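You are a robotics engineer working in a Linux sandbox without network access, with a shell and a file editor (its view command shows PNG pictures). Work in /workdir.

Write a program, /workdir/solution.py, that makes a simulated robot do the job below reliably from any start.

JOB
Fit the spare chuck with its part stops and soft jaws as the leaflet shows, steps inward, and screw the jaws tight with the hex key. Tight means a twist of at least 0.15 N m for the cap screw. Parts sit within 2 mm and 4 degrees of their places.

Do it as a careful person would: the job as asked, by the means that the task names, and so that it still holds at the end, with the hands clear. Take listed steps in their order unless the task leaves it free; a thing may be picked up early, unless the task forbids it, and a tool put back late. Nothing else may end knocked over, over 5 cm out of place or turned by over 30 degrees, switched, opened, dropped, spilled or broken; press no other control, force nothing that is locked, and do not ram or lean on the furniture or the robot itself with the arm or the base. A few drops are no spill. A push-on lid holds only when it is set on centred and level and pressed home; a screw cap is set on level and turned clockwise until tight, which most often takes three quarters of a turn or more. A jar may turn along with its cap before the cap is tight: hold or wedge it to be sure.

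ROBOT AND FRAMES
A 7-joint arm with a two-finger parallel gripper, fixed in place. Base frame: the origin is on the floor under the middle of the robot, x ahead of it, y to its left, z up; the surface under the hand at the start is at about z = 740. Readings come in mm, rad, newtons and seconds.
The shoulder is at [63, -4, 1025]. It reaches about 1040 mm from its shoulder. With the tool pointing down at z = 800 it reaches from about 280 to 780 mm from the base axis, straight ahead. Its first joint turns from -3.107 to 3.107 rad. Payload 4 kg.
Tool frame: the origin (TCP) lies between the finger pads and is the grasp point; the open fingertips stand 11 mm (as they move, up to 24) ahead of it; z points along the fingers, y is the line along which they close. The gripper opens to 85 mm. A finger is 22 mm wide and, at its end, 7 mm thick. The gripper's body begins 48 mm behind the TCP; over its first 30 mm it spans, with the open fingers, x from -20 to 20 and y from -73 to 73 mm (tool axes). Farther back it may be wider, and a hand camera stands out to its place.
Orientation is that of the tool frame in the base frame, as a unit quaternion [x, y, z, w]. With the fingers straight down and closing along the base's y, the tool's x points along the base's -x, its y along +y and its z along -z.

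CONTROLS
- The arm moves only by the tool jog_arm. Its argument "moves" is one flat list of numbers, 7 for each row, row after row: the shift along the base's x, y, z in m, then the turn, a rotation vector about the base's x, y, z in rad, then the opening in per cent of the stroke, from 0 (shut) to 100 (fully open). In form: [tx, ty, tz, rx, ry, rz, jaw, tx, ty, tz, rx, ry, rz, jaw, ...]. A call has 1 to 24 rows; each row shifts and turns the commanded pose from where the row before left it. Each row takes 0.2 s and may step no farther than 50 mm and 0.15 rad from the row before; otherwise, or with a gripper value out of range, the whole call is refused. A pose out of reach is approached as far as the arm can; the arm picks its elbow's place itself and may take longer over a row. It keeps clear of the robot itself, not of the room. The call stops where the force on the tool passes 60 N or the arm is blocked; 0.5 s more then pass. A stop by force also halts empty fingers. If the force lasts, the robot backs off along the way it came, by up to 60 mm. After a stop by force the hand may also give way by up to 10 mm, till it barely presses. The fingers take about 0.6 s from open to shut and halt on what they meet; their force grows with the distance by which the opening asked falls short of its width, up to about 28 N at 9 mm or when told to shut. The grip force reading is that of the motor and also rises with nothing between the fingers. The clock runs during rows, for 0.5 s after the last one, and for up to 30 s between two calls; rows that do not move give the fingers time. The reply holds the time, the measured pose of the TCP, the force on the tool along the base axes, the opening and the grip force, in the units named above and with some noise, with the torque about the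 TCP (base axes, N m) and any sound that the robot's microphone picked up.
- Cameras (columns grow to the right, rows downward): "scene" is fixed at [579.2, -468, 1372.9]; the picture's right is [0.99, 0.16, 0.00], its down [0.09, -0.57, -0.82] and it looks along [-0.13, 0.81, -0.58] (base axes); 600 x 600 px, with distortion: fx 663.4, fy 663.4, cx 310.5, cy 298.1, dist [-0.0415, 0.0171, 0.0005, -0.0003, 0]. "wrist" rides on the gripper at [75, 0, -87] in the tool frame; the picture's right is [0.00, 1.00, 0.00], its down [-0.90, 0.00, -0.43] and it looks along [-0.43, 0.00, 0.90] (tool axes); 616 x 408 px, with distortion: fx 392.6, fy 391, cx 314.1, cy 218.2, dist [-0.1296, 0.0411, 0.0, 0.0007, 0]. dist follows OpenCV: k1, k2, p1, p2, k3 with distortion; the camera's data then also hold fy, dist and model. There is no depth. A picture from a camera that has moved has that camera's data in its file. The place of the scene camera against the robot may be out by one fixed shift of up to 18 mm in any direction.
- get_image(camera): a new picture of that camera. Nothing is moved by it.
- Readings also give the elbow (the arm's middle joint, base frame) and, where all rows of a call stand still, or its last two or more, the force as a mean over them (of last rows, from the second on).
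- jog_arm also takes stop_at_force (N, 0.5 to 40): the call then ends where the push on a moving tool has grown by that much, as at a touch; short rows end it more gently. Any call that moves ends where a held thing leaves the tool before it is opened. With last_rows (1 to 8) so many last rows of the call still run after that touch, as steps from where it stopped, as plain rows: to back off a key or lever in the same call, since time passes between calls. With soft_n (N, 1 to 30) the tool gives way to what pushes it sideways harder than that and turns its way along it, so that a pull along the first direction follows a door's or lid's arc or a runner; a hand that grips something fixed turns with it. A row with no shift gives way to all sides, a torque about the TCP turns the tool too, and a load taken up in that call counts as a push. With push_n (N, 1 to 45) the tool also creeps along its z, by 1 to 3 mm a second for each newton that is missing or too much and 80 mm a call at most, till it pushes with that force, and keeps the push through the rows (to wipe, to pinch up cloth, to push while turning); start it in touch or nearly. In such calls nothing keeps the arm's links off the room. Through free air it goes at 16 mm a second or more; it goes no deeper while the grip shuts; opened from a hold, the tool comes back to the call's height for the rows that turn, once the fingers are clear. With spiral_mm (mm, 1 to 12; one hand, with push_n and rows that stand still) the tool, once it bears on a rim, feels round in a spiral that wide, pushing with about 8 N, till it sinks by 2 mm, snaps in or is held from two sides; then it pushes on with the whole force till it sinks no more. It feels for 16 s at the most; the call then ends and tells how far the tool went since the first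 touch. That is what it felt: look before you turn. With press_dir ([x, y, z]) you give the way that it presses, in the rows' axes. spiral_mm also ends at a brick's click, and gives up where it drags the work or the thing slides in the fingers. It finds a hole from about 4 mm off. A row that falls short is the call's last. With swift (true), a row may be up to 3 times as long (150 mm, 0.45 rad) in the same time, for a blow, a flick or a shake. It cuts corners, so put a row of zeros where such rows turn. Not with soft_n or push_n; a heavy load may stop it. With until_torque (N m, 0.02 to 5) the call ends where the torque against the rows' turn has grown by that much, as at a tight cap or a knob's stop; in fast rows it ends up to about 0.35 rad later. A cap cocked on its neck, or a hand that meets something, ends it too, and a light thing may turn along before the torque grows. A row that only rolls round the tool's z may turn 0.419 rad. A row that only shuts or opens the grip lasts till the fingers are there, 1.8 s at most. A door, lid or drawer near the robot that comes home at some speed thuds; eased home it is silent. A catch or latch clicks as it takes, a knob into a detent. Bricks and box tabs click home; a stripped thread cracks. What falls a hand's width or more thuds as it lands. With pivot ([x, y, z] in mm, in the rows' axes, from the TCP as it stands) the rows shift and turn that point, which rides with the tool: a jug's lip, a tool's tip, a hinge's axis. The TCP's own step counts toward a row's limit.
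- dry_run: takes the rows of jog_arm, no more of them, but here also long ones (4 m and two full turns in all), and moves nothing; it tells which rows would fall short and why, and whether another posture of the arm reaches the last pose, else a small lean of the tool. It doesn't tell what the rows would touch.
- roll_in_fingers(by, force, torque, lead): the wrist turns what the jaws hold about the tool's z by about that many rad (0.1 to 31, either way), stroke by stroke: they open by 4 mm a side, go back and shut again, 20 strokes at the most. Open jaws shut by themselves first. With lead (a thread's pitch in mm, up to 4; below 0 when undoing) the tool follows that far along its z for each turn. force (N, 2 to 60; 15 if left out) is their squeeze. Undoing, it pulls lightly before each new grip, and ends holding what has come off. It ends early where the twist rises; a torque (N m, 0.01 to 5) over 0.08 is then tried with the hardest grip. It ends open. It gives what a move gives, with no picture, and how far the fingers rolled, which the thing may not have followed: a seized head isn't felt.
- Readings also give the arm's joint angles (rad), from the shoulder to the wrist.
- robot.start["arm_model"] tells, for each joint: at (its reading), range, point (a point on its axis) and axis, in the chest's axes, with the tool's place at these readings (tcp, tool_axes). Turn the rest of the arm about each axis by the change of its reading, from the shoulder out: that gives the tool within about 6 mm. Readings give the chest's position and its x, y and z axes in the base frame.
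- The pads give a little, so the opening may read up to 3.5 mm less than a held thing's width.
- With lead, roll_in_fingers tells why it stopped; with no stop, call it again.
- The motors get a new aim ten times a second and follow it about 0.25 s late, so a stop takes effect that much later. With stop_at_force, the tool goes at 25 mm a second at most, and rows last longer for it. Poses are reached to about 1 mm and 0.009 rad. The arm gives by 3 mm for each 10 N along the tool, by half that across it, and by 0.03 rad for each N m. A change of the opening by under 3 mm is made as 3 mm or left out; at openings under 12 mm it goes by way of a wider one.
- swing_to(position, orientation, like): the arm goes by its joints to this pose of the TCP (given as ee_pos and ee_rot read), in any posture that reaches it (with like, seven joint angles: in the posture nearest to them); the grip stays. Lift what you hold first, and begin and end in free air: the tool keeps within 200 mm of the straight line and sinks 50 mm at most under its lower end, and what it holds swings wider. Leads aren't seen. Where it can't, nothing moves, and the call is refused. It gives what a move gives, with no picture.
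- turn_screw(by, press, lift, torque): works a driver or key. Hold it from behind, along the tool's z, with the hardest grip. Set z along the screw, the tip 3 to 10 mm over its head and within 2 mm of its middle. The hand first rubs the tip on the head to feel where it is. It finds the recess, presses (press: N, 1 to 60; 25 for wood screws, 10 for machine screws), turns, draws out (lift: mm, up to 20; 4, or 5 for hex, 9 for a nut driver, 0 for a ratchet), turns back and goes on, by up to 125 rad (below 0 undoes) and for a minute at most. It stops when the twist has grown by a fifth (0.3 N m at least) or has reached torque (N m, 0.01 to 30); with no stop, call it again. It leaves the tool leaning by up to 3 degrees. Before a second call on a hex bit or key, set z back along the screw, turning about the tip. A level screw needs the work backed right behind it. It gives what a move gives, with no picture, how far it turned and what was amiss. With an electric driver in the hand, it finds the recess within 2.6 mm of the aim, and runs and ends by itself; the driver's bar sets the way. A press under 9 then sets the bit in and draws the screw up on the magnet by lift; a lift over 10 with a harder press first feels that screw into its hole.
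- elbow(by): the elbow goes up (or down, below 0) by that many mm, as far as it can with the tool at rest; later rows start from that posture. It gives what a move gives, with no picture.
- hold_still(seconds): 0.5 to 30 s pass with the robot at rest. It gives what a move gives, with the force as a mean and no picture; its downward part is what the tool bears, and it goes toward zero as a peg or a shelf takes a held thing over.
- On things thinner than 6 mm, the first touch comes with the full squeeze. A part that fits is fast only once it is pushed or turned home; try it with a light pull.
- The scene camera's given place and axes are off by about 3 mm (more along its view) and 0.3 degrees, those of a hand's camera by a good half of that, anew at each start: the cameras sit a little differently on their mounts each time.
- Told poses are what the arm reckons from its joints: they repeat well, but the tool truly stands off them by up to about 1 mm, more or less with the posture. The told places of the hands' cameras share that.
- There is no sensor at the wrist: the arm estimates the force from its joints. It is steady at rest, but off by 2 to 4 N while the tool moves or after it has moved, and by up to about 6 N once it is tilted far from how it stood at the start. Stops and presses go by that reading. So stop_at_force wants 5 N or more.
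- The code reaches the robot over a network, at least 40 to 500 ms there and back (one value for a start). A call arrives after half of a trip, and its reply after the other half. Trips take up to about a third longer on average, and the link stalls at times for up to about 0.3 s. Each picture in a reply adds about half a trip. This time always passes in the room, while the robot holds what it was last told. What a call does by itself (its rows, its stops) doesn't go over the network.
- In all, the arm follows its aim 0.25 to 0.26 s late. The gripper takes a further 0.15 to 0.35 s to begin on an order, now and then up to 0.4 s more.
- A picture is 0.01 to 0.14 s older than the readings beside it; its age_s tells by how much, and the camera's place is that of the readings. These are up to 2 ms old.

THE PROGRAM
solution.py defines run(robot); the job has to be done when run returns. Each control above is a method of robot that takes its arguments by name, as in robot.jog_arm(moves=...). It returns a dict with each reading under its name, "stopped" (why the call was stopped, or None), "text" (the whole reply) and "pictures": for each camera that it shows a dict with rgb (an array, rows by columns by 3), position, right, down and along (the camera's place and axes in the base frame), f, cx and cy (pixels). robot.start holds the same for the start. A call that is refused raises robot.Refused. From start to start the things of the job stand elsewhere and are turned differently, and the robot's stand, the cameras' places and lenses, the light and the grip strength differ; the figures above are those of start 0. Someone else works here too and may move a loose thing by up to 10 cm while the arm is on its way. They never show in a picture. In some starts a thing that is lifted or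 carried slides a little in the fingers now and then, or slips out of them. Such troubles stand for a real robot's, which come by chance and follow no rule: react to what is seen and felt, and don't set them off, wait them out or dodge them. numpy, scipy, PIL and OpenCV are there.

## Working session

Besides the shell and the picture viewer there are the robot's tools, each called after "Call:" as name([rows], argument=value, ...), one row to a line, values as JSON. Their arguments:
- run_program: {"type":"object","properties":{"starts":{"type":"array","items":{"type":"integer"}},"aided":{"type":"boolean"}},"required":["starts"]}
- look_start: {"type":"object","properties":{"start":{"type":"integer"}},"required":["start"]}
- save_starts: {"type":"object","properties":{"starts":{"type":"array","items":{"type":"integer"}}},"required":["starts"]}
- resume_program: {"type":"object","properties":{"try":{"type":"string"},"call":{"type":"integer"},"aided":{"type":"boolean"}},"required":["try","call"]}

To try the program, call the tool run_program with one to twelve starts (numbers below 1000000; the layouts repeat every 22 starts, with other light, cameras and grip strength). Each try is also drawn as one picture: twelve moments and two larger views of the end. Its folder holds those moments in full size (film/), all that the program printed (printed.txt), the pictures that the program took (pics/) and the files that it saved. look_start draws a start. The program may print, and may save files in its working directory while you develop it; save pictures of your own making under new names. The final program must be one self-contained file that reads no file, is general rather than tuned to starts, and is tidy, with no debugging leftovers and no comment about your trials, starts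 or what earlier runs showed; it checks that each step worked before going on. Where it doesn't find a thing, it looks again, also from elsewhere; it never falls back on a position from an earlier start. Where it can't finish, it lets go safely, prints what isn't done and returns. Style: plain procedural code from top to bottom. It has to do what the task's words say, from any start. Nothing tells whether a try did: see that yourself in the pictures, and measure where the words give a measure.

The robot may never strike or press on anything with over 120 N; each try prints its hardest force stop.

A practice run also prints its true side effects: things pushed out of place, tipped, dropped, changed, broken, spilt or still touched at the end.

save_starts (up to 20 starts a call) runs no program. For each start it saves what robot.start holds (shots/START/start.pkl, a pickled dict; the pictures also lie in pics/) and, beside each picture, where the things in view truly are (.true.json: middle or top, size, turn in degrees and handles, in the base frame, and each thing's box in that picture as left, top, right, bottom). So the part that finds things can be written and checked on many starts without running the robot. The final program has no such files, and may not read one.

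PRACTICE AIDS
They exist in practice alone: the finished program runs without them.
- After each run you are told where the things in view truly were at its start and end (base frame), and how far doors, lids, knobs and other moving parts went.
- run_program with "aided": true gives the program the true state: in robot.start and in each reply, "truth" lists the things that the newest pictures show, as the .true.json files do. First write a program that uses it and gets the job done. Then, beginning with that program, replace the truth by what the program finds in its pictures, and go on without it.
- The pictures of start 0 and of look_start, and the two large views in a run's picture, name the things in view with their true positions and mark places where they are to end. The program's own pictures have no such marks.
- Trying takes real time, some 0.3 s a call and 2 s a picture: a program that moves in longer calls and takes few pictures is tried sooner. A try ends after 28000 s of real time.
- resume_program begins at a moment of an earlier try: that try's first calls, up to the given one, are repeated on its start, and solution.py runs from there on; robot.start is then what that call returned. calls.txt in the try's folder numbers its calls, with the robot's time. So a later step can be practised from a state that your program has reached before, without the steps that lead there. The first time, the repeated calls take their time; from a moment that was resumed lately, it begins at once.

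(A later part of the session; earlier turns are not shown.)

```bash
cd /workdir; cat dev/p4_arm.py dev/p5_survey.py
```

```text
# ---------------------------------------------------------------- the arm's reach and room

SHOULDER = np.array([60.0, 0.0, 1025.0])
UPPER_ARM, FOREARM, HAND = 420.9, 314.4, 309.5
MAST = np.array([-56.0, 165.0])
REACH, FULL_OPENING = 729.0, 85.0


def tool_at(q):
    upper = rot_z(q[0]) @ rot_y(q[1])
    fore = upper @ rot_z(-q[2]) @ rot_y(q[3])
    hand = fore @ rot_z(-q[4]) @ rot_y(q[5]) @ rot_z(np.pi - q[6])
    return frame(SHOULDER + upper @ [0, -11.8, UPPER_ARM] + fore @ [0, 12.8, FOREARM] + HAND * hand[:, 2], hand)


def span(T):
    """How far the wrist is from the shoulder."""
    return np.linalg.norm(backed(T, HAND)[:3, 3] - SHOULDER)


def outward(point):
    return bearing(point - SHOULDER)


def posture(T, near=None):
    """The easiest elbow-up joint angles for this tool pose, as (cost, angles); the cost is inf out of reach."""
    wrist, length = backed(T, HAND)[:3, 3] - SHOULDER, span(T)
    best = (np.inf, None)
    if not 270 < length < REACH:
        return best
    q4 = np.arccos((length ** 2 - UPPER_ARM ** 2 - FOREARM ** 2) / (2 * UPPER_ARM * FOREARM))
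    along = wrist / length
    above = unit(UP - along * along[2])
    beside = np.array([-along[1], along[0], 0]) / np.hypot(along[0], along[1])
    lift = np.arcsin(FOREARM * np.sin(q4) / length)
    for swivel in (0, -0.25, 0.25, -0.5, 0.5, -0.8, 0.8):
        cost = abs(swivel) + max(length - 695, 0) / 25 + max(380 - length, 0) / 50
        if cost >= best[0]:
            break
        upper = along * np.cos(lift) + np.sin(lift) * (above * np.cos(swivel) + beside * np.sin(swivel))
        q1, q2 = bearing(upper), np.arccos(upper[2])
        if upper[:2] @ along[:2] < 0:
            q1, q2 = wrap(q1 + np.pi), -q2
        A = rot_z(q1) @ rot_y(q2)
        q3 = -bearing(A.T @ (wrist - UPPER_ARM * upper))
        M = (A @ rot_z(-q3) @ rot_y(q4)).T @ T[:3, :3] @ rot_z(np.pi)
        q5, q6, q7 = -bearing(M[:, 2]), np.arccos(np.clip(M[2, 2], -1, 1)), -np.arctan2(M[2, 1], -M[2, 0])
        if abs(q5) > np.pi / 2:
            q5, q6, q7 = wrap(q5 + np.pi), -q6, wrap(q7 + np.pi)
        q = np.array([q1, q2, q3, q4, q5, q6, q7])
        elbow = UPPER_ARM * upper
        links = SHOULDER + np.vstack([np.linspace(0 * elbow, elbow, 8), np.linspace(elbow, wrist, 8)])
        if abs(q6) > 1.95 or abs(q7) > 2.85 or np.linalg.norm(links[:, :2] - MAST, axis=1).min() < 114:
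            continue
        cost += 3 * max(0.35 - abs(q6), 0) + 2 * max(abs(q7) - 2.5, 0) + 0.3 * max(abs(q3) - 0.6, 0)
        cost += 0 if near is None else 0.7 * np.abs(q - near).max()
        if cost < best[0]:
            best = (cost, q)
    return best


@lru_cache(maxsize=None)
def hand_skin(opening):
    return np.vstack([skin(part, 4 if part[4] < 12 else 6) for part in finger_parts(opening)]
                     + [skin(part, 12) for part in SHAPES['hand']])


def load_skin(kind, grip):
    return apply(grip, np.vstack([skin(part, 5) for part in SHAPES[kind]]))


def room(job, solid, T, points, boldness=1.0):
    """How far these points of a tool at T are from the solids, or from the table, which counts as boldness lower."""
    points = apply(T, points)
    height = points[:, 2].min() - job['top']
    return min(distance(solid, points).min(), height + boldness if height > 0.3 else 0.0)


def obstacles(job, but=None):
    return solids([thing for thing in job['things'] if thing is not but and thing is not job['held']])


def forget(job, thing):
    job['things'] = [other for other in job['things'] if other is not thing]


# ---------------------------------------------------------------- moving

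def tool_pose(job):
    return frame(job['reading']['ee_pos'], Rotation.from_quat(job['reading']['ee_rot']).as_matrix())


def order(job, control, **arguments):
    """Give the robot one order, keep its reading and make sure that what it held is still in its fingers."""
    reading = job['reading'] = getattr(job['robot'], control)(**arguments)
    held = job['held']
    if held is not None:
        held['T'] = tool_pose(job) @ held['grip']
        if abs(reading['gripper_width'] - held['width']) > 3.5:
            job['held'] = None
            forget(job, held)
            raise RuntimeError(f"the {held['kind']} slipped")
    return reading['stopped']


def follow(job, path, **options):
    """Jog through these poses, one a row, and keep track of the pose that the arm aims at. Tells why it stopped."""
    jaw = 100 * job['opening'] / FULL_OPENING
    for first in range(0, len(path), 24):
        poses = [job['aim']] + path[first:first + 24]
        rows = [np.r_[(b[:3, 3] - a[:3, 3]) / 1000, turn_between(a, b), jaw] for a, b in zip(poses, poses[1:])]
        job['aim'] = poses[-1]
        stopped = order(job, 'jog_arm', moves=np.ravel(rows).tolist(), **options)
        if stopped:
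            here, passed = tool_pose(job), [T for a, b in zip(poses, poses[1:]) for T in line(a, b, 0.2, 0.005)]
            job['aim'] = min(passed, key=lambda T: apart_in_space(T, here) + 100 * np.linalg.norm(turn_between(T, here)))
            return stopped
    return None


def line(a, b, step, turn_step=0.1):
    """Poses in even steps from a to b."""
    shift, turn = b[:3, 3] - a[:3, 3], turn_between(a, b)
    count = int(max(np.linalg.norm(shift) / step, np.linalg.norm(turn) / turn_step)) + 1
    return [frame(a[:3, 3] + k / count * shift, rot(k / count * turn) @ a[:3, :3]) for k in range(1, count + 1)]


def jog(job, goal, step=20.0):
    """Move the tool in a straight line through free air."""
    for _ in range(2):
        stopped = follow(job, line(job['aim'], goal, step) + [goal])
        miss = apart_in_space(tool_pose(job), goal)
        if stopped and miss > 8:
            job['aim'] = tool_pose(job)
            raise RuntimeError(f'the arm stopped: {stopped}')
        if miss < 1.8:
            return
        job['aim'] = tool_pose(job)


def feel(job, goal, force=7.0, step=3.0):
    """Move the tool slowly toward the goal until it touches something. Returns how far short it stays."""
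    follow(job, line(job['aim'], goal, step) + [goal], stop_at_force=force)
    return apart_in_space(tool_pose(job), goal)


def set_fingers(job, opening):
    if opening != job['opening']:
        job['opening'] = opening
        follow(job, [job['aim']])


def raised(q, rise):
    """A posture like q with the tool higher, and nearer to the robot where the reach asks for that."""
    T = tool_at(q)
    for pull in range(0, 200, 25):
        higher = posture(shifted(T, rise * UP - pull * heading(outward(T[:3, 3]))), q)[1]
        if higher is not None:
            return higher
    return q


def between(a, b, step):
    return list(np.linspace(a, b, int(np.abs(b - a).max() / step) + 2)[1:])


def route(job, end):
    """Postures that lead from the present one to end with the hand and its load clear of everything."""
    start, held, solid = np.array(job['reading']['joint angles']), job['held'], obstacles(job)
    points = hand_skin(round(job['reading']['gripper_width']))[::2]
    if held is not None:
        points = np.vstack([points, load_skin(held['kind'], held['grip'])])
    needed = min(22, *[room(job, solid, tool_at(q), points) - 2 for q in (start, end)])
    routes = []
    for rise in (0, 40, 90, 160, 240):
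        stations = [start, raised(start, rise), raised(end, rise), end] if rise else [start, end]
        path = [q for a, b in zip(stations, stations[1:]) for q in between(a, b, 0.04)]
        routes.append((min(room(job, solid, tool_at(q), points) for q in path), stations))
        if routes[-1][0] >= needed:
            break
    gap, stations = max(routes, key=lambda r: r[0])
    if gap < min(needed, 5):
        raise RuntimeError('no clear way for the hand')
    return stations


def swings(stations, most_tilt):
    """The route cut into short swings."""
    for a, b in zip(stations, stations[1:]):
        downs = np.array([tool_at(q)[2, :3] for q in np.linspace(a, b, 15)])
        tilt = np.linalg.norm(np.diff(downs, axis=0), axis=1).sum()
        yield from np.linspace(a, b, int(max(tilt / most_tilt, abs(b[0] - a[0]) / 0.8)) + 2)[1:]


def travel(job, goal):
    """Take the hand through free air to a pose that is itself in free air."""
    end = posture(goal)[1]
    if end is None:
        raise RuntimeError('out of reach')
    path = list(swings(route(job, end), 0.33 if job['held'] else 1.2))
    for q in path:
        T = goal if q is path[-1] else tool_at(q)
        before, job['aim'] = job['aim'], T
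        try:
            if order(job, 'swing_to', position=T[:3, 3].tolist(), like=q.tolist(),
                     orientation=Rotation.from_matrix(T[:3, :3]).as_quat().tolist()):
                job['aim'] = tool_pose(job)
        except job['robot'].Refused:
            job['aim'] = before
        if job['aim'] is not T:
            jog(job, T, 30)


# ---------------------------------------------------------------- looking round

CAMERA_LEAN = np.arcsin(0.4311)
TABLE_HEIGHT = 740.0


def look(job):
    """A picture from the hand's camera, taken at rest."""
    order(job, 'hold_still', seconds=0.5)
    shot = job['robot'].get_image(camera='wrist')['pictures']['wrist']
    return develop(shot, job['trim'], job['reading']['gripper_width'])


def look_at(job, target, away, yaw, slant=0.0):
    """A list with a picture of the target, taken as nearly as can be from that far away with its top toward yaw
    and its axis slanted that way from straight down; an empty one if the hand cannot get there."""
    options, solid = [], obstacles(job)
    for more in (0, -0.2, 0.2, -0.45, 0.45, 0.7):
        for turn in yaw + np.array([0, -0.5, 0.5, -1, 1, wrap(outward(target) - yaw)]):
            R = hand_axes(turn, CAMERA_LEAN + slant + more)
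            T = frame(target - R @ (away * MOUNT[:3, 2] + MOUNT[:3, 3]), R)
            options.append((posture(T)[0] + 3 * abs(more) + abs(turn - yaw), T))
    for cost, T in sorted(options, key=lambda option: option[0]):
        if cost < np.inf and room(job, solid, T, hand_skin(FULL_OPENING)) > 30:
            travel(job, T)
            return [look(job)]
    return []


def locate_chuck(job):
    """The chuck's rough pose: suggested by the scene camera or sought all round, and confirmed from above."""
    face = job['top'] + CHUCK_HEIGHT
    scene = develop(job['robot'].start['pictures']['scene'])
    spots = [T[:3, 3] for T in chuck_guesses(scene, face) if 250 < np.linalg.norm((T[:3, 3] - SHOULDER)[:2]) < 800]
    spots += [SHOULDER * FLAT + 540 * heading(a) + face * UP for a in (0, 0.6, 1.2, -0.6, -1.2, 0.3, 0.9, -0.3, -0.9)]
    for spot in spots:
        slant = np.arctan(max(np.linalg.norm((spot - SHOULDER)[:2]) - 480, 0) / 380)
        for pic in look_at(job, spot, 380 / np.cos(slant), outward(spot), slant):
            for guess in chuck_guesses(pic, face)[:2]:
                chuck, _ = calibrate(guess, job['trim'], [pic], (8, 5, 3))
                if chuck_agreement(pic, chuck) > 0.55:
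                    pics = [pic] + look_at(job, chuck[:3, 3], 330, outward(chuck[:3, 3]))
                    return square_to_plate(calibrate(chuck, job['trim'], pics, (6, 4, 3))[0], pics)
    raise RuntimeError('the chuck was not found')


def sweep(job, chuck, depths, sides):
    """Pictures from above a grid of spots that is laid out in the chuck's frame."""
    spots = [apply(chuck, [x, y, -CHUCK_HEIGHT]) for k, x in enumerate(depths) for y in sides[::(-1) ** k]]
    return [pic for spot in spots for pic in look_at(job, spot, 360, bearing(chuck[:3, 0]))]


def survey(job):
    """Find the chuck, calibrate the hand's camera on it, and find the table, the leaflet and all loose things."""
    set_fingers(job, FULL_OPENING)
    chuck = locate_chuck(job)
    pics = sweep(job, chuck, (85, -120), (420, 210, 0, -210, -420))
    job['things'] = find_leaflet(pics, chuck, job['top']) + chuck_things(chuck)
    views = [(260, 0, 0), (200, 1, 0), (220, 2, -CAMERA_LEAN), (220, 0, -CAMERA_LEAN), (220, -2, -CAMERA_LEAN)]
    close = [pic for away, turn, slant in views
             for pic in look_at(job, chuck[:3, 3], away, outward(chuck[:3, 3]) + turn, slant)]
    chuck, job['trim'] = calibrate(chuck, job['trim'], close + pics, (8, 6, 4, 2, 2))
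    job['top'] = chuck[2, 3] - CHUCK_HEIGHT
    job['table'] = table_outline(pics, chuck, job['top'])
    job['things'] = chuck_things(chuck) + find_leaflet(pics, chuck, job['top'])
    job['chuck'] = job['things'][0]
    job['things'] += find_all(job, pics + close[:1], job['things'], job['table'][:, 0], 0)
    depths = [((job['table'][:, 0] - chuck[:2, 3]) @ chuck[:2, 0]).max() - 40, 260]
    depths += [apply(inverse(chuck), middle(thing))[0] + 110 for thing in job['things'] if thing['kind'] in COUNTS]
    job['things'].append({'kind': 'wall', 'T': chuck @ frame([max(depths), 0, -CHUCK_HEIGHT])})
```

```bash
cd /workdir; cat dev/p6_plan.py
```

```text
# ---------------------------------------------------------------- choosing grips

STANDOFF, RISE, DRAG = 70.0, 45.0, 40.0
# Where each kind may be gripped: the point between the pads, its width there, a cost, and the headings of the tool's x.
ACROSS, BY_ENDS = [rot_z(0), rot_z(np.pi)], [rot_z(np.pi / 2), rot_z(-np.pi / 2)]
GRIP_POINTS = {
    'stop': [((0, 0, 31), 16, 0, ACROSS[:1]), ((0, 0, 20.5), 41, 4, [LYING['stop'].T @ R for R in BY_ENDS])],
    'screw': [((0, 0, 39), 13, 0, ACROSS[:1]), ((0, 0, 22), 7.4, 3.5, ACROSS[:1]),
              ((0, 0, 21.7), 44, 3, [LYING['screw'].T @ R for R in BY_ENDS])],
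    'jaw': [((2, 0, 19), 26, 0, ACROSS), ((0, 0, 14), 56, 1.5, BY_ENDS)],
    'key': [((0, 0, 85.5), 16, 0, ACROSS), ((0, 0, 85.5), 70, 0.8, BY_ENDS)],
}
SPARE_POINTS = {
    'stop': [((0, 0, 19), 16, 0.5, ACROSS[:1]), ((0, 0, 36), 16, 0.5, ACROSS[:1]), ((0, 0, 5), 10, 1.5, ACROSS[:1])],
    'screw': [((0, 0, z), 7.4, cost, ACROSS[:1]) for z, cost in ((5, 2), (13, 1), (22, 0), (29, 0))],
    'jaw': [((x, 0, z), 26, 1.5, ACROSS) for x, z in ((-18, 11), (18, 9), (18, 21), (0, 9))]
           + [((x, y, 15), 30, 1, [ON_SIDE @ R for R in ACROSS]) for x in (-4, 18) for y in (-4, 4)],
    'key': [((x, 0, 85.5), 16, 1, ACROSS) for x in (-24, 24)] + [((0, 0, z), 6.5, 2.5, ACROSS + BY_ENDS) for z in (40, 60)]
           + [((x, 0, 85.5), 19, 1.5, [ON_SIDE @ R for R in ACROSS]) for x in (-24, 24)],
}
# Where that point may lie on the pads: along the tool's x, behind the fingertips, a cost.
PAD_SPOTS = [(0, 10, 0), (0, 5, 0.5), (7, 4, 0.7), (-7, 4, 0.7), (8.5, 2.5, 2), (-8.5, 2.5, 2)]
# For each block: what its holes take, their places along it, the height of their floors and their depth.
HOLES = {'key block': (['key'], [0], 6, 40), 'stop block': (['stop'], [-45.5, 0, 45.5], 9, 13),
         'screw block': (['screw', 'key'], [-45.5, 0, 45.5], 6, 20)}
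# How each kind may be set down on the table, and how one that has fallen may be, to right it by stages.
# A stop or the key that stands upside down is let go tipped, so that it lies down.
TIPPED = [rot([side * 3 * np.pi / 4, 0, 0]) for side in (1, -1)]
TABLE_TURNS = {'jaw': [np.eye(3)], 'screw': [LYING['screw']], 'stop': [], 'key': []}
FALLEN_TURNS = {'jaw': [np.eye(3), ON_SIDE, ON_SIDE.T, rot_y(np.pi / 2)], 'screw': [LYING['screw']],
                'stop': [LYING['stop'], TIPPED[0]], 'key': [LYING['key'], LYING['key'] @ rot_z(np.pi)] + TIPPED}
SPINS = np.array([frame(0, rot_z(k * np.pi / 12)) for k in range(24)])
TABLE = {'kind': 'table', 'T': np.eye(4)}


def make_hold(point, width, cost, turn, lean, x, back):
    tool = frame(point, turn @ hand_axes(0, lean)) @ frame([-x, 0, back - finger_tip(width)])
    return {'grip': inverse(tool), 'point': point, 'width': width, 'cost': cost, 'tight': False}


def holds_at(kind, points):
    """All ways to hold a thing of this kind at these points. A hold's grip is the thing's pose in the tool frame."""
    every = [make_hold(point, width, cost + more, turn, lean, x, back) for point, width, cost, turns in points
             for turn in turns for lean in np.radians(np.arange(-165, 181, 15)) for x, back, more in PAD_SPOTS]
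    body = solids([{'kind': 'hand', 'T': np.eye(4)}])
    return [hold for hold in every if distance(body, load_skin(kind, hold['grip'])).min() > 4
            and distance(solids([{'kind': kind, 'T': hold['grip']}]), hand_skin(hold['width'] + 2)).min() > 0.5]


@lru_cache(maxsize=None)
def holds(kind):
    return holds_at(kind, GRIP_POINTS[kind])


@lru_cache(maxsize=None)
def tight_holds(kind):
    """The holds for a tight spot: at more points, and with less room and more slant allowed."""
    return [dict(hold, tight=True) for hold in holds(kind) + holds_at(kind, SPARE_POINTS[kind])]


def driving_holds():
    """The holds on the ends of the key's handle, with its shaft along the tool's z and in the camera's view."""
    return [make_hold((0, 0, 85.5), 70, 0, turn, 0, 0, 26) for turn in BY_ENDS]


def tool_poses(kind, pose, hold):
    """The tool poses with level fingers that have this hold on a thing at that pose, each with a cost for its lean."""
    poses = pose @ SPINS[:24 if kind in ('stop', 'screw') else 1] @ inverse(hold['grip'])
    poses = poses[(np.abs(poses[:, 2, 1]) < (0.65 if hold['tight'] else 0.3)) & (poses[:, 2, 2] < 0.2)]
    return list(zip(3 * (1 + poses[:, 2, 2]) + 5 * np.abs(poses[:, 2, 1]), poses))


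def failures(job, T):
    """A cost for each time that a tool pose much like this one has not worked."""
    return 3 * sum(apart_in_space(T, other) + 50 * np.linalg.norm(turn_between(T, other)) < 20 for other in job['failed'])


def best_stance(job, solid, poses, hold, rise):
    """Of these tool poses, the best to come to along the fingers and to leave upward, or the other way round."""
    width, least, best = hold['width'], 0.5 if hold['tight'] else 1.5, {'cost': np.inf}
    options = []
    for cost, T in poses:
        stations = (shifted(T, rise * UP), backed(T, STANDOFF), T)
        if all(span(station) < REACH for station in stations) and room(job, solid, T, hand_skin(width)[::7], 7.0) > least:
            options.append((cost + failures(job, T) + max(posture(station)[0] for station in stations), T))
    for cost, T in sorted(options, key=lambda option: option[0]):
        for extra in (14, 8, 5) if hold['tight'] else (14, 8):
            if cost + 7 / extra - 0.5 >= best['cost']:
                break
            checks = [(T, width), (T, width + extra), (backed(T, 20), width + extra), (backed(T, 45), width + extra),
                      (backed(T, STANDOFF), width + extra), (shifted(T, 15 * UP), width), (shifted(T, rise * UP), width)]
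            gap = np.inf
            for pose, opening in checks:
                gap = min(gap, room(job, solid, pose, hand_skin(opening), 7.0)) if gap > least else gap
            total = cost + 7 / extra - 0.5 + max(8 - gap, 0) ** 2 / 20
            if gap > least and total < best['cost']:
                best = {'cost': total, 'T': T, 'opening': min(width + extra, FULL_OPENING)}
    return best


def make_seat(anchor, pose, depth, release=None):
    """A place for a thing: it is let go at the pose release, after sinking that deep, and then rests at the pose."""
    undo = inverse(anchor['T'])
    return {'anchor': anchor, 'rest': undo @ pose, 'release': undo @ (pose if release is None else release), 'depth': depth}


def seat_pose(seat, which='rest'):
    return seat['anchor']['T'] @ seat[which]


def plan_move(job, solid, part, seat, choices, memo):
    """The best of these holds for taking the part to the seat, with the stances at both ends.
    Without a seat the part is only taken; a part in the hand keeps its hold."""
    ends = [] if part is job['held'] else [(part['T'], part['seat']['depth'] if part.get('seat') else 0)]
    ends += [] if seat is None else [(seat_pose(seat, 'release'), seat['depth'])]
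    options = []
    for hold in [dict(part, cost=0, tight=True)] if part is job['held'] else choices:
        poses = [tool_poses(part['kind'], pose, hold) for pose, _ in ends]
        if poses and all(poses):
            options.append((hold['cost'] + sum(min(cost for cost, _ in some) for some in poses), hold, poses))
    best = {'cost': np.inf}
    for least, hold, poses in sorted(options, key=lambda option: option[0]):
        if least >= best['cost']:
            break
        cost, stances = hold['cost'], []
        for (pose, depth), some in zip(ends, poses):
            name, rise = (pose.tobytes(), hold['grip'].tobytes()), max(RISE, depth + 22)
            if cost < best['cost']:
                if name not in memo:
                    memo[name] = dict(best_stance(job, solid, some, hold, rise), rise=rise)
                cost, stances = cost + memo[name]['cost'], stances + [memo[name]]
        if cost < best['cost']:
            best = {'cost': cost, 'part': part, 'seat': seat, 'hold': hold, 'take': stances[0], 'put': stances[-1]}
    return best


def free_spots(job, solid, near, count):
    """Bare spots of the table within easy reach, as near as may be to that point."""
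    disc = np.array([r * heading(a) for r in (0, 30, 60) for a in np.arange(12) * np.pi / 6]) + 8 * UP
    spots = [SHOULDER * FLAT + r * heading(a) + job['top'] * UP for r in range(380, 640, 30) for a in np.arange(-2, 2, 0.05)]
    spots = [(np.linalg.norm(p - near) / 20 + abs(np.linalg.norm((p - SHOULDER)[:2]) - 480) / 15
              - min(distance(solid, p + disc).min(), 25), p) for p in spots if on_table(job, p, 70)]
    chosen = []
    for _, p in sorted(spots, key=lambda spot: spot[0]):
        if len(chosen) < count and distance(solid, p + disc).min() > 0 and all(np.linalg.norm(p - q) > 100 for q in chosen):
            chosen.append(p)
    return chosen


def holes(job, kind):
    """The holes in the blocks that take this kind: the block, the middle of the hole's floor, and its depth."""
    for block in job['things']:
        kinds, places, floor, depth = HOLES.get(block['kind'], ([], [], 0, 0))
        if kind in kinds:
            yield from ((block, apply(block['T'], [x, 0, floor]), depth) for x in places)


def hole_seats(block, hole, depth, kind):
    """The ways to stand a thing in a block's hole. The key is loose in a screw's, so it is leant toward the robot."""
    pivot, tilt = frame(hole + depth / 2 * UP), np.cross(heading(outward(hole)), UP)
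    angles = (0.12, 0.05) if kind == 'key' and block['kind'] != 'key block' else (0, 0)
    rest, release = (pivot @ frame(0, rot(angle * tilt)) @ frame(-depth / 2 * UP) for angle in angles)
    return [make_seat(block, rest @ spin, depth, release @ spin) for spin in SPINS[::2 if kind == 'key' else 24]]


def table_seats(job, solid, part, turns):
    return [make_seat(TABLE, resting(part['kind'], spin[:3, :3] @ turn, spot)['T'], 0)
            for spot in free_spots(job, solid, part['T'][:3, 3], 2) for turn in turns for spin in SPINS[::2]]


def stopovers(job, solid, part):
    """Seats where a part can wait for a new grip: empty holes in the blocks, or bare table."""
    kind, seats = part['kind'], []
    for block, hole, depth in holes(job, kind):
        if distance(solid, (hole + (depth + 10) * UP)[None])[0] > 8 and np.linalg.norm(hole - part['T'][:3, 3]) > 20:
            seats += hole_seats(block, hole, depth, kind)
    return seats + table_seats(job, solid, part, (FALLEN_TURNS if part.get('fallen') else TABLE_TURNS)[kind])


def plan_stopover(job, solid, part, seat, choices):
    """The best move to a stopover from which the part can go on to the seat in one of these holds."""
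    best, memo = {'cost': np.inf}, {}
    for stopover in stopovers(job, solid, part):
        move = plan_move(job, solid, part, stopover, holds(part['kind']), memo)
        if move['cost'] < best['cost']:
            waiting = {'kind': part['kind'], 'T': seat_pose(stopover), 'seat': stopover}
            move['cost'] += min(plan_move(job, solid, waiting, seat, choices, memo)['cost'], 30 - 10 * waiting['T'][2, 2])
            best = min(best, move, key=lambda m: m['cost'])
    return best


def plan_next(job, parts, seats, choices):
    """The next move toward having one of the parts on each of the seats. Its cost is inf if there is none."""
    memo, solid = {}, [obstacles(job, part) for part in parts]
    moves = [[plan_move(job, others, part, seat, choices, memo) for seat in seats] for part, others in zip(parts, solid)]
    costs = np.minimum([[move['cost'] for move in row] for row in moves], 12)
    pairs = sorted(zip(*linear_sum_assignment(costs)), key=lambda pair: costs[pair])
    i, k = pairs[0]
    if costs[i, k] < 6:
        return moves[i][k]
    detour = plan_stopover(job, solid[i], parts[i], seats[k], choices)
    return moves[i][k] if moves[i][k]['cost'] < detour['cost'] + 2 else detour


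def plan_drag(job, part):
    """How to slide a part into the open with the shut fingertips on its back: the tool's pose there, and the way.
    A screw is best drawn head first. Chance has a say, so that a way that did not work is not taken again and again."""
    solid, points = obstacles(job, part), load_skin(part['kind'], part['T'])
    central = points[np.linalg.norm((points - middle(part))[:, :2], axis=1) < 8]
    top, upper = middle(part) * FLAT + central[:, 2].max() * UP, points[points[:, 2] > points[:, 2].min() + 2]
    turns, options = bearing(part['T'][:3, 2]) + np.arange(12) * np.pi / 6, []
    for way in [heading(a) for a in turns if on_table(job, top + DRAG * heading(a), 30)]:
        gaps = np.array([distance(solid, upper + share * DRAG * way).min() for share in (0, 0.15, 0.3, 0.6, 1)])
        gain = np.minimum(gaps, 25).mean() / 2 + 4 * (way @ part['T'][:3, 2]) * (part['kind'] == 'screw')
        gain += job['random'].uniform(0, 5)
        if gaps.min() > min(gaps[0], 1) - 1:
            for yaw, lean in product(turns, (0, 0.3, 0.6, 0.9)):
                T = frame(top, hand_axes(yaw, lean)) @ frame([10 * (lean > 0), 0, -finger_tip(0)])
                options.append((posture(T)[0] + lean - gain, T, DRAG * way))
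    for cost, T, way in sorted(options, key=lambda option: option[0]):
        poses = [shifted(T, by) for by in (UP, way / 2, way, 20 * UP, RISE * UP)]
        gaps = [room(job, solid, pose, hand_skin(0)) for pose in poses]
        if cost < np.inf and min(gaps) > 0.5 and gaps[-1] > 5 and max(map(span, poses)) < REACH:
            return T, way
    raise RuntimeError(f"no way to get at the {part['kind']}")
```

```bash
cd /workdir; cat dev/p7_handle.py
```

```text
# ---------------------------------------------------------------- measuring from close by

def of_kind(job, kind):
    return [thing for thing in job['things'] if thing['kind'] == kind]


def on_chuck(thing):
    return bool(thing.get('seat')) and thing['seat']['anchor']['kind'] == 'chuck'


def judged(thing, pics, solid):
    score, views = agreement(thing, pics, solid, even=thing['kind'] in BLOCKS)
    return dict(thing, score=score, views=views)


def absent(seen, least=0.35):
    return seen['views'] > 0.3 and seen['score'] < least


def refit_anchor(job, anchor, pics):
    """The chuck or a block as these pictures show it, which takes out the arm's own error in that posture."""
    if anchor['kind'] == 'table':
        return dict(anchor, score=0, views=0)
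    solid = solids([thing for thing in job['things'] if thing is not anchor and thing['kind'] != 'master jaw'])
    spread = [1, 1, 0.5, 0, 0, 0.002] if anchor['kind'] == 'chuck' else [2, 2, 0.3, 0, 0, 0.02]
    seen = judged(fit(anchor, pics, solid, spread, (6, 4, 3)), pics, solid)
    log('  anchor', anchor['kind'], seen['T'][:3, 3] - anchor['T'][:3, 3], round(seen['score'], 2), round(seen['views'], 2))
    return seen if seen['score'] > 0.4 and seen['views'] > 0.15 else dict(seen, T=anchor['T'])


def refit(job, thing, pics):
    """The thing as these pictures show it near its known pose, with a score and the number of views."""
    solid, seat = obstacles(job, thing), thing.get('seat')
    if seat and seat['anchor']['kind'] in BLOCKS:
        motion = refit_anchor(job, seat['anchor'], pics)['T'] @ inverse(seat['anchor']['T'])
        thing, tilt = dict(thing, T=motion @ thing['T']), 1.5 / seat['depth']
        pivot = frame(apply(thing['T'], seat['depth'] / 2 * UP))
        return judged(fit(thing, pics, solid, [0.4, 0.4, 0, tilt, tilt, 0.1], (12, 8, 5, 3), pivot), pics, solid)
    if on_chuck(thing) and thing['kind'] == 'screw':
        # An empty counterbore looks like a head that is flush with the jaw, so the two are weighed against each other.
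        seen, flush = (judged(fit(dict(thing, T=T), pics, solid, [0.5, 0.5, 0.3, 0, 0, 0], (4, 3)), pics, solid)
                       for T in (thing['T'], shifted(thing['T'], -10 * UP)))
        return dict(seen, score=0.4 + seen['score'] - max(flush['score'], 0.25))
    if on_chuck(thing):
        return judged(fit(thing, pics, solid, [1.5, 1.5, 1.5, 0.02, 0.02, 0.03], (6, 4, 3)), pics, solid)
    if thing.get('fallen'):
        return judged(fit(thing, pics, solid, [1, 1, 0, 0, 0, 0.03], (4, 3)), pics, solid)
    return judged(fit(thing, pics, solid, [3, 3, 0, 0, 0, 0.1], (8, 5, 3)), pics, solid)


def check_grip(job, pics, stuck=False, rim=None):
    """Measure how the held thing lies between the fingers, as it may have slid down or swung there.
    If its tip stands on a rim, that height tells the slide, and the picture has only to tell the swing."""
    held, tool, solid = job['held'], tool_pose(job), obstacles(job)
    pads = frame(apply(held['T'], held['point']), hand_axes(bearing(tool[:3, 1]) + np.pi / 2))
    slides, play = ((0, 3, 6, 10), 2) if rim is None else ([held['T'][2, 3] - rim], 0.3)
    swings = (0, 0.07, -0.07, 0.14, -0.14, 0.22, -0.22, 0.3, -0.3) if stuck or held['kind'] == 'key' else (0,)
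    tries = []
    for slide, swing in [(slide, swing) for swing in swings for slide in slides]:
        start = dict(held, T=pads @ frame([0, 0, slide], rot_y(swing)) @ inverse(pads) @ held['T'])
        seen = fit(start, pics, solid, [0.6, 0.3, play, 0.005, 0.025, 0], (8, 5, 3), pads)
        change = inverse(pads) @ seen['T'] @ inverse(held['T']) @ pads
        doubt = 0.1 * ramp(abs(change[2, 3] - slides[0]), 0.5, 2) + 0.15 * ramp(abs(change[0, 2]), 0.01, 0.06)
        tries.append((agreement(seen, pics, solid, even=True)[0] - doubt, seen['T']))
        if tries[-1][0] > 0.78:
            break
    score, T = max(tries, key=lambda option: option[0])
    log('  grip', len(tries), (inverse(pads) @ T @ inverse(held['T']) @ pads)[:3, 3], np.degrees(turn_between(inverse(pads) @ held['T'], inverse(pads) @ T))[1].round(1), 'tip', T[:3, 3] - held['T'][:3, 3], np.round(agreement(held, pics, solid), 2), round(score, 2))
    note('grip', job, pics, rim=rim)
    if score > 0.3:
        held.update(T=T, grip=inverse(tool) @ T)
    log('   ', tell(held))


# ---------------------------------------------------------------- picking and placing

def take(job, move):
    """Look at the part on the way in, grip it and lift it."""
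    part, hold, stance = move['part'], move['hold'], move['take']
    goal = stance['T']
    job['failed'].append(goal)
    set_fingers(job, stance['opening'])
    travel(job, backed(goal, STANDOFF))
    for away, least in ((18, 0.35), (0, 0.1)):
        pics = [look(job)]
        seen = refit(job, part, pics)
        log('  seen', seen['T'][:3, 3] - part['T'][:3, 3], round(seen['views'], 2), tell(seen))
        note('take', job, pics, part=part)
        if absent(seen, least) and not part.get('fallen'):
            raise RuntimeError(f"the {part['kind']} is not where it was")
        if seen['views'] > 0.2 and not absent(seen):
            goal, part['T'] = seen['T'] @ inverse(part['T']) @ goal, seen['T']
        if feel(job, backed(goal, away), step=5 if away else 3) > 3:
            raise RuntimeError('the fingers met something')
    set_fingers(job, 0.0)
    width = job['reading']['gripper_width']
    if not -3.5 < width - hold['width'] < 2:
        job['duds'].append(middle(part))
        raise RuntimeError(f"the {part['kind']} was not caught")
    job['failed'].pop()
    missed = inverse(tool_pose(job)) @ goal
    grip = frame(missed[:3, 3] * [1, 0, 1], rot_y(rot_vector(missed[:3, :3])[1])) @ hold['grip']
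    part.update(grip=grip, point=hold['point'], width=width, seat=None)
    job['held'] = part
    jog(job, shifted(job['aim'], stance['rise'] * UP), 8)


def sink(job, release, depth):
    """Lower what is held to the pose release, trying round about if it meets a rim. Tells whether it got there."""
    held, slack = job['held'], min(depth / 2, 5) if depth else 5
    for k, aside in enumerate([0] + [0.9 * heading(a) for a in (0, 2.1, 4.2)] + [1.7 * heading(a) for a in range(1, 7)]):
        goal = shifted(release, aside) @ inverse(held['grip'])
        jog(job, shifted(goal, (depth + 5) * UP), 5)
        feel(job, shifted(goal, -1.5 * UP), force=8.0, step=2.5)
        log('  sunk', k, held['T'][:3, 3] - release[:3, 3])
        if held['T'][2, 3] - release[2, 3] > slack and k % 4 == 0:
            rim = release[2, 3] + depth
            check_grip(job, [look(job)], True, rim if depth > 10 and -2 < held['T'][2, 3] - rim < 12 else None)
        if held['T'][2, 3] - release[2, 3] < slack:
            return True
        jog(job, shifted(job['aim'], 4 * UP), 5)
    return False


def let_go(job, opening):
    job['held'] = None
    set_fingers(job, opening)
    jog(job, backed(job['aim'], 20), 5)
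    jog(job, backed(job['aim'], STANDOFF - 20))


def put(job, move):
    """Carry the held part over its seat, aim it by a picture, set it in, let go and see that it stays."""
    part, seat, stance = move['part'], move['seat'], move['put']
    place = inverse(seat['anchor']['T']) @ stance['T'] @ move['hold']['grip']
    travel(job, shifted(stance['T'], stance['rise'] * UP))
    for _ in range(2):
        pics = [look(job)]
        check_grip(job, pics)
        anchor = refit_anchor(job, seat['anchor'], pics)
        if anchor['kind'] in BLOCKS and absent(anchor):
            forget(job, seat['anchor'])
            raise RuntimeError(f"the {anchor['kind']} is not where it was")
        release = anchor['T'] @ place
        jog(job, shifted(release, (seat['depth'] + 16) * UP) @ inverse(part['grip']))
        if sink(job, release, seat['depth']):
            break
        jog(job, shifted(release, stance['rise'] * UP) @ inverse(part['grip']), 10)
    else:
        job['failed'].append(stance['T'])
        raise RuntimeError(f"the {part['kind']} does not go in")
    let_go(job, stance['opening'])
    if part.get('fallen') and seat['anchor'] is TABLE:
        forget(job, part)
        return search(job, middle(part))
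    part.update(T=seat_pose(seat), seat=seat, fallen=False)
    pics = [look(job)]
    seen = refit(job, part, pics)
    log('  placed', seen['T'][:3, 3] - part['T'][:3, 3], round(seen['views'], 2), tell(seen))
    note('placed', job, pics, part=part)
    if absent(seen):
        raise RuntimeError(f"the {part['kind']} did not stay in its place")


def put_down(job):
    """Set down what the hand holds: in a hole or as it rests best, or else on the table just as it is held."""
    held = job['held']
    for attempt in range(4):
        solid = obstacles(job)
        moves = [dict(plan_move(job, solid, held, seat, [], {}), bonus=10 + 5 * seat_pose(seat)[2, 2])
                 for seat in (stopovers(job, solid, held) if attempt < 3 else [])]
        moves += [dict(plan_move(job, solid, held, seat, [], {}), bonus=0)
                  for seat in table_seats(job, solid, held, [held['T'][:3, :3]])]
        move = min(moves, key=lambda m: m['cost'] - m['bonus'], default={'cost': np.inf})
        if move['cost'] == np.inf:
            return
        held['fallen'] = held.get('fallen') or not move['bonus']
        try:
            log('PUT DOWN', desc(move))
            return put(job, move)
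        except RuntimeError as trouble:
            log('PRINT in put_down', trouble)
            if not job['held']:
                return
            back_off(job)


def drag_out(job, part):
    """Slide a part that the fingers cannot get round out of its corner, and look where it has got to."""
    T, way = plan_drag(job, part)
    log('DRAG', tell(part), T[:3, 3], T[:3, 2], way)
    set_fingers(job, 0.0)
    travel(job, shifted(T, RISE * UP))
    feel(job, shifted(T, -4 * UP))
    follow(job, [job['aim']] * 3 + line(job['aim'], shifted(job['aim'], way), 3), push_n=6, press_dir=[0, 0, -1])
    back_off(job)
    forget(job, part)
    search(job, middle(part) + way)


def advance(job, parts, seats, choices):
    """Make one move toward having the parts on the seats, and tell whether it brought one there.
    The seat None stands for the hand. A part in a tight spot is first lifted out with any grip at all, or slid out."""
    move = plan_next(job, parts, seats, choices)
    milestone(job)
    if move['cost'] == np.inf and job['held'] is None:
        lifts = [plan_move(job, obstacles(job, part), part, None, tight_holds(part['kind']), {}) for part in parts]
        lift = min(lifts, key=lambda m: m['cost'])
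        if lift['cost'] == np.inf:
            drag_out(job, parts[0])
            return False
        log('LIFT', desc(lift))
        take(job, lift)
        move = plan_next(job, [job['held']], seats, choices)
    if move['cost'] == np.inf:
        put_down(job)
        return False
    log('MOVE', desc(move))
    if job['held'] is None:
        take(job, move)
    if move['seat'] is not None:
        put(job, move)
    return any(move['seat'] is seat for seat in seats)


# ---------------------------------------------------------------- keeping track, and troubles

# From where a spot is looked at: the turn round it and the slant.
THREE_SIDES = [(-1.8, -0.35), (0, 0), (1.8, -0.35)]
FIVE_SIDES = [(-2.1, -0.43), (-0.7, -0.43), (0, 0.15), (0.7, -0.43), (2.1, -0.43)]


def lodge(job, thing):
    """Note whether a thing sits properly on one of the chuck's seats or stands in a block's hole."""
    kind, thing['seat'] = thing['kind'], None
    for seat in job['seats'].get(kind, []):
        there = dict(thing, T=seat_pose(seat))
        shift, turn = np.abs(middle(thing) - middle(there)), np.abs(turn_between(thing['T'], there['T']))
        if max(shift[:2]) < 2 and shift[2] < (1.5 if kind == 'jaw' else 3) and max(turn[:3 if kind == 'jaw' else 2]) < 0.07:
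            thing.update(there, seat=seat)
    for block, hole, depth in holes(job, kind):
        if np.linalg.norm(thing['T'][:3, 3] - hole) < 5 and thing['T'][2, 2] > 0.95:
            thing['T'] = shifted(thing['T'], (hole - thing['T'][:3, 3]) * UP)
            thing['seat'] = make_seat(block, thing['T'], depth)


def empty_seats(job, kind):
    return [seat for seat in job['seats'][kind] if not any(part.get('seat') is seat for part in of_kind(job, kind))]


def missing(job):
    return [kind for kind, count in COUNTS.items() if len(of_kind(job, kind)) < count]


def circle(job, spot, away, sides):
    set_fingers(job, FULL_OPENING)
    return [pic for turn, slant in sides for pic in look_at(job, spot, away, outward(spot) + turn, slant)]


def restock(job, pics):
    """Check the known things and the empty seats against these pictures, and strike out what is gone."""
    note('restock', job, pics)
    for thing in job['things']:
        if thing['kind'] in COUNTS and not thing.get('fallen') and not (on_chuck(thing) and thing['seat'].get('sunk')):
            seen = refit(job, thing, pics)
            if seen['views'] > 0.5 and seen['score'] < 0.45:
                log('  gone', tell(seen))
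                forget(job, thing)
            elif seen['views'] > 0.9:
                if on_chuck(thing): log('  seated', middle(seen) - middle(thing), np.degrees(turn_between(thing['T'], seen['T'])), round(seen['views'], 1), tell(seen))
                was_seated, thing['T'] = on_chuck(thing), seen['T']
                lodge(job, thing)
                thing['fallen'] = was_seated and not on_chuck(thing)
    for kind in job['seats']:
        for seat in empty_seats(job, kind) if kind != 'screw' or not empty_seats(job, 'jaw') else []:
            seen = refit(job, {'kind': kind, 'T': seat_pose(seat), 'seat': seat}, pics)
            lodge(job, seen)
            if kind in missing(job) and seen['views'] > 0.9 and seen['score'] > 0.55 and seen['seat'] is seat:
                log('  found on seat', tell(seen))
                job['things'].append(seen)


def candidates(job, pics, spot, margin):
    """The poses round the spot at which the pictures may show a missing part or the key, the likeliest first."""
    kinds = [kind for kind in missing(job) if kind not in BLOCKS and pics]
    usual = find(job, pics, kinds, area_round([spot], margin + 40, 1.5), job['things'])
    return ranked(job, usual + [thing for kind in kinds for thing in tumbles(job, kind, pics, spot, margin)], pics)


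def examine(job, spot):
    """A list with the missing thing that close pictures of the spot suit best, however it lies."""
    pics = circle(job, spot, 220, FIVE_SIDES)
    found = ranked(job, [turned for thing in candidates(job, pics, spot, 20)[:1] for turned in flipped(thing)], pics)[:1]
    for thing in found:
        lowest = apply(thing['T'], all_corners(thing['kind']))[:, 2].min()
        thing['T'] = shifted(thing['T'], max(job['top'] - lowest, 0) * UP)
        lodge(job, thing)
        thing['fallen'] = not thing['seat']
        thing['score'] += 0.15 * bool(thing['seat']) - 0.08 * sum(np.linalg.norm(middle(thing) - p) < 12 for p in job['duds'])
        log('  examined', tell(thing), bool(thing['seat']))
    note('examine', job, pics, found=found)
    return found


def adopt(job, found, least):
    """Add the things with more than this score to the known ones, as far as such things are missing."""
    for thing in sorted(found, key=lambda thing: -thing['score']):
        taken = any(np.linalg.norm(middle(thing) - middle(other)) < 8 for other in job['things'])
        if thing['score'] > least and thing['kind'] in missing(job) and not taken:
            log('  found', tell(thing))
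            job['things'].append(thing)


def search(job, first):
    """Take stock round that spot, and then farther and farther away from it as long as something is missing."""
    grid = [(0, 0)] + [(x, y) for x in (-110, 110, 320) for y in range(-550, 551, 220)]
    tiles = [apply(job['chuck']['T'], [x, y, 20 - CHUCK_HEIGHT]) for x, y in grid]
    tiles = [p for p in tiles if on_table(job, p, -60) and np.linalg.norm((p - SHOULDER)[:2]) < 900]
    visited, found = [], []
    for spot in [first] + sorted(tiles, key=lambda p: np.linalg.norm(p - first)):
        pics = circle(job, spot, 330, THREE_SIDES)
        restock(job, pics)
        if pics and set(missing(job)) & set(BLOCKS):
            job['things'] += find(job, pics, BLOCKS, area_round([spot], 250, 3.0), job['things'])
        most = len(visited) + 2 + len(missing(job))
        for guess in candidates(job, pics, spot, 150):
            fresh = all(np.linalg.norm(middle(guess) - p) > 20 for p in visited + [middle(thing) for thing in found])
            if guess['score'] > 0.45 and guess['kind'] in missing(job) and fresh and len(visited) < most:
                log('  guess', tell(guess))
                visited.append(middle(guess))
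                found += examine(job, middle(guess))
                adopt(job, found, 0.74)
        if not missing(job):
            return
    adopt(job, found, 0.58)


def back_off(job):
    """Take the hand out from among the things, along its fingers or upward."""
    here = job['aim'] = tool_pose(job)
    solid, points = obstacles(job), hand_skin(round(job['reading']['gripper_width']))
    ways = [60 * UP] if job['held'] else [-60 * here[:3, 2], 60 * UP]
    way = max(ways, key=lambda way: room(job, solid, shifted(here, way / 3), points) - 50 * (span(shifted(here, way)) > REACH))
    feel(job, shifted(here, way), force=25, step=5)
    job['aim'] = tool_pose(job)


def free_hand(job):
    """Get the hand empty and clear of the things."""
    if job['held']:
        back_off(job)
        put_down(job)
    job['held'] = None
    set_fingers(job, min(max(job['opening'], job['reading']['gripper_width'] + 8), FULL_OPENING))
    back_off(job)


def recover(job):
    """After a trouble: look afresh at the things round that place, and seek what has fallen or is missing."""
    spot = apply(tool_pose(job), [0, 0, 50]) * FLAT + (job['top'] + 20) * UP
    milestone(job)
    free_hand(job)
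    job['things'] = [thing for thing in job['things'] if not thing.get('fallen')]
    search(job, spot)


def persist(job, step, *arguments):
    """Do a step, and after a trouble look again and start it anew."""
    vain_searches = 0
    for attempt in range(16):
        try:
            if attempt:
                recover(job)
                vain_searches += bool(missing(job))
            return step(job, *arguments)
        except (RuntimeError, job['robot'].Refused) as trouble:
            print(f'trouble: {trouble}')
        if vain_searches == 3:
            raise RuntimeError('a lost thing was not found again')
    raise RuntimeError('too many troubles')
```

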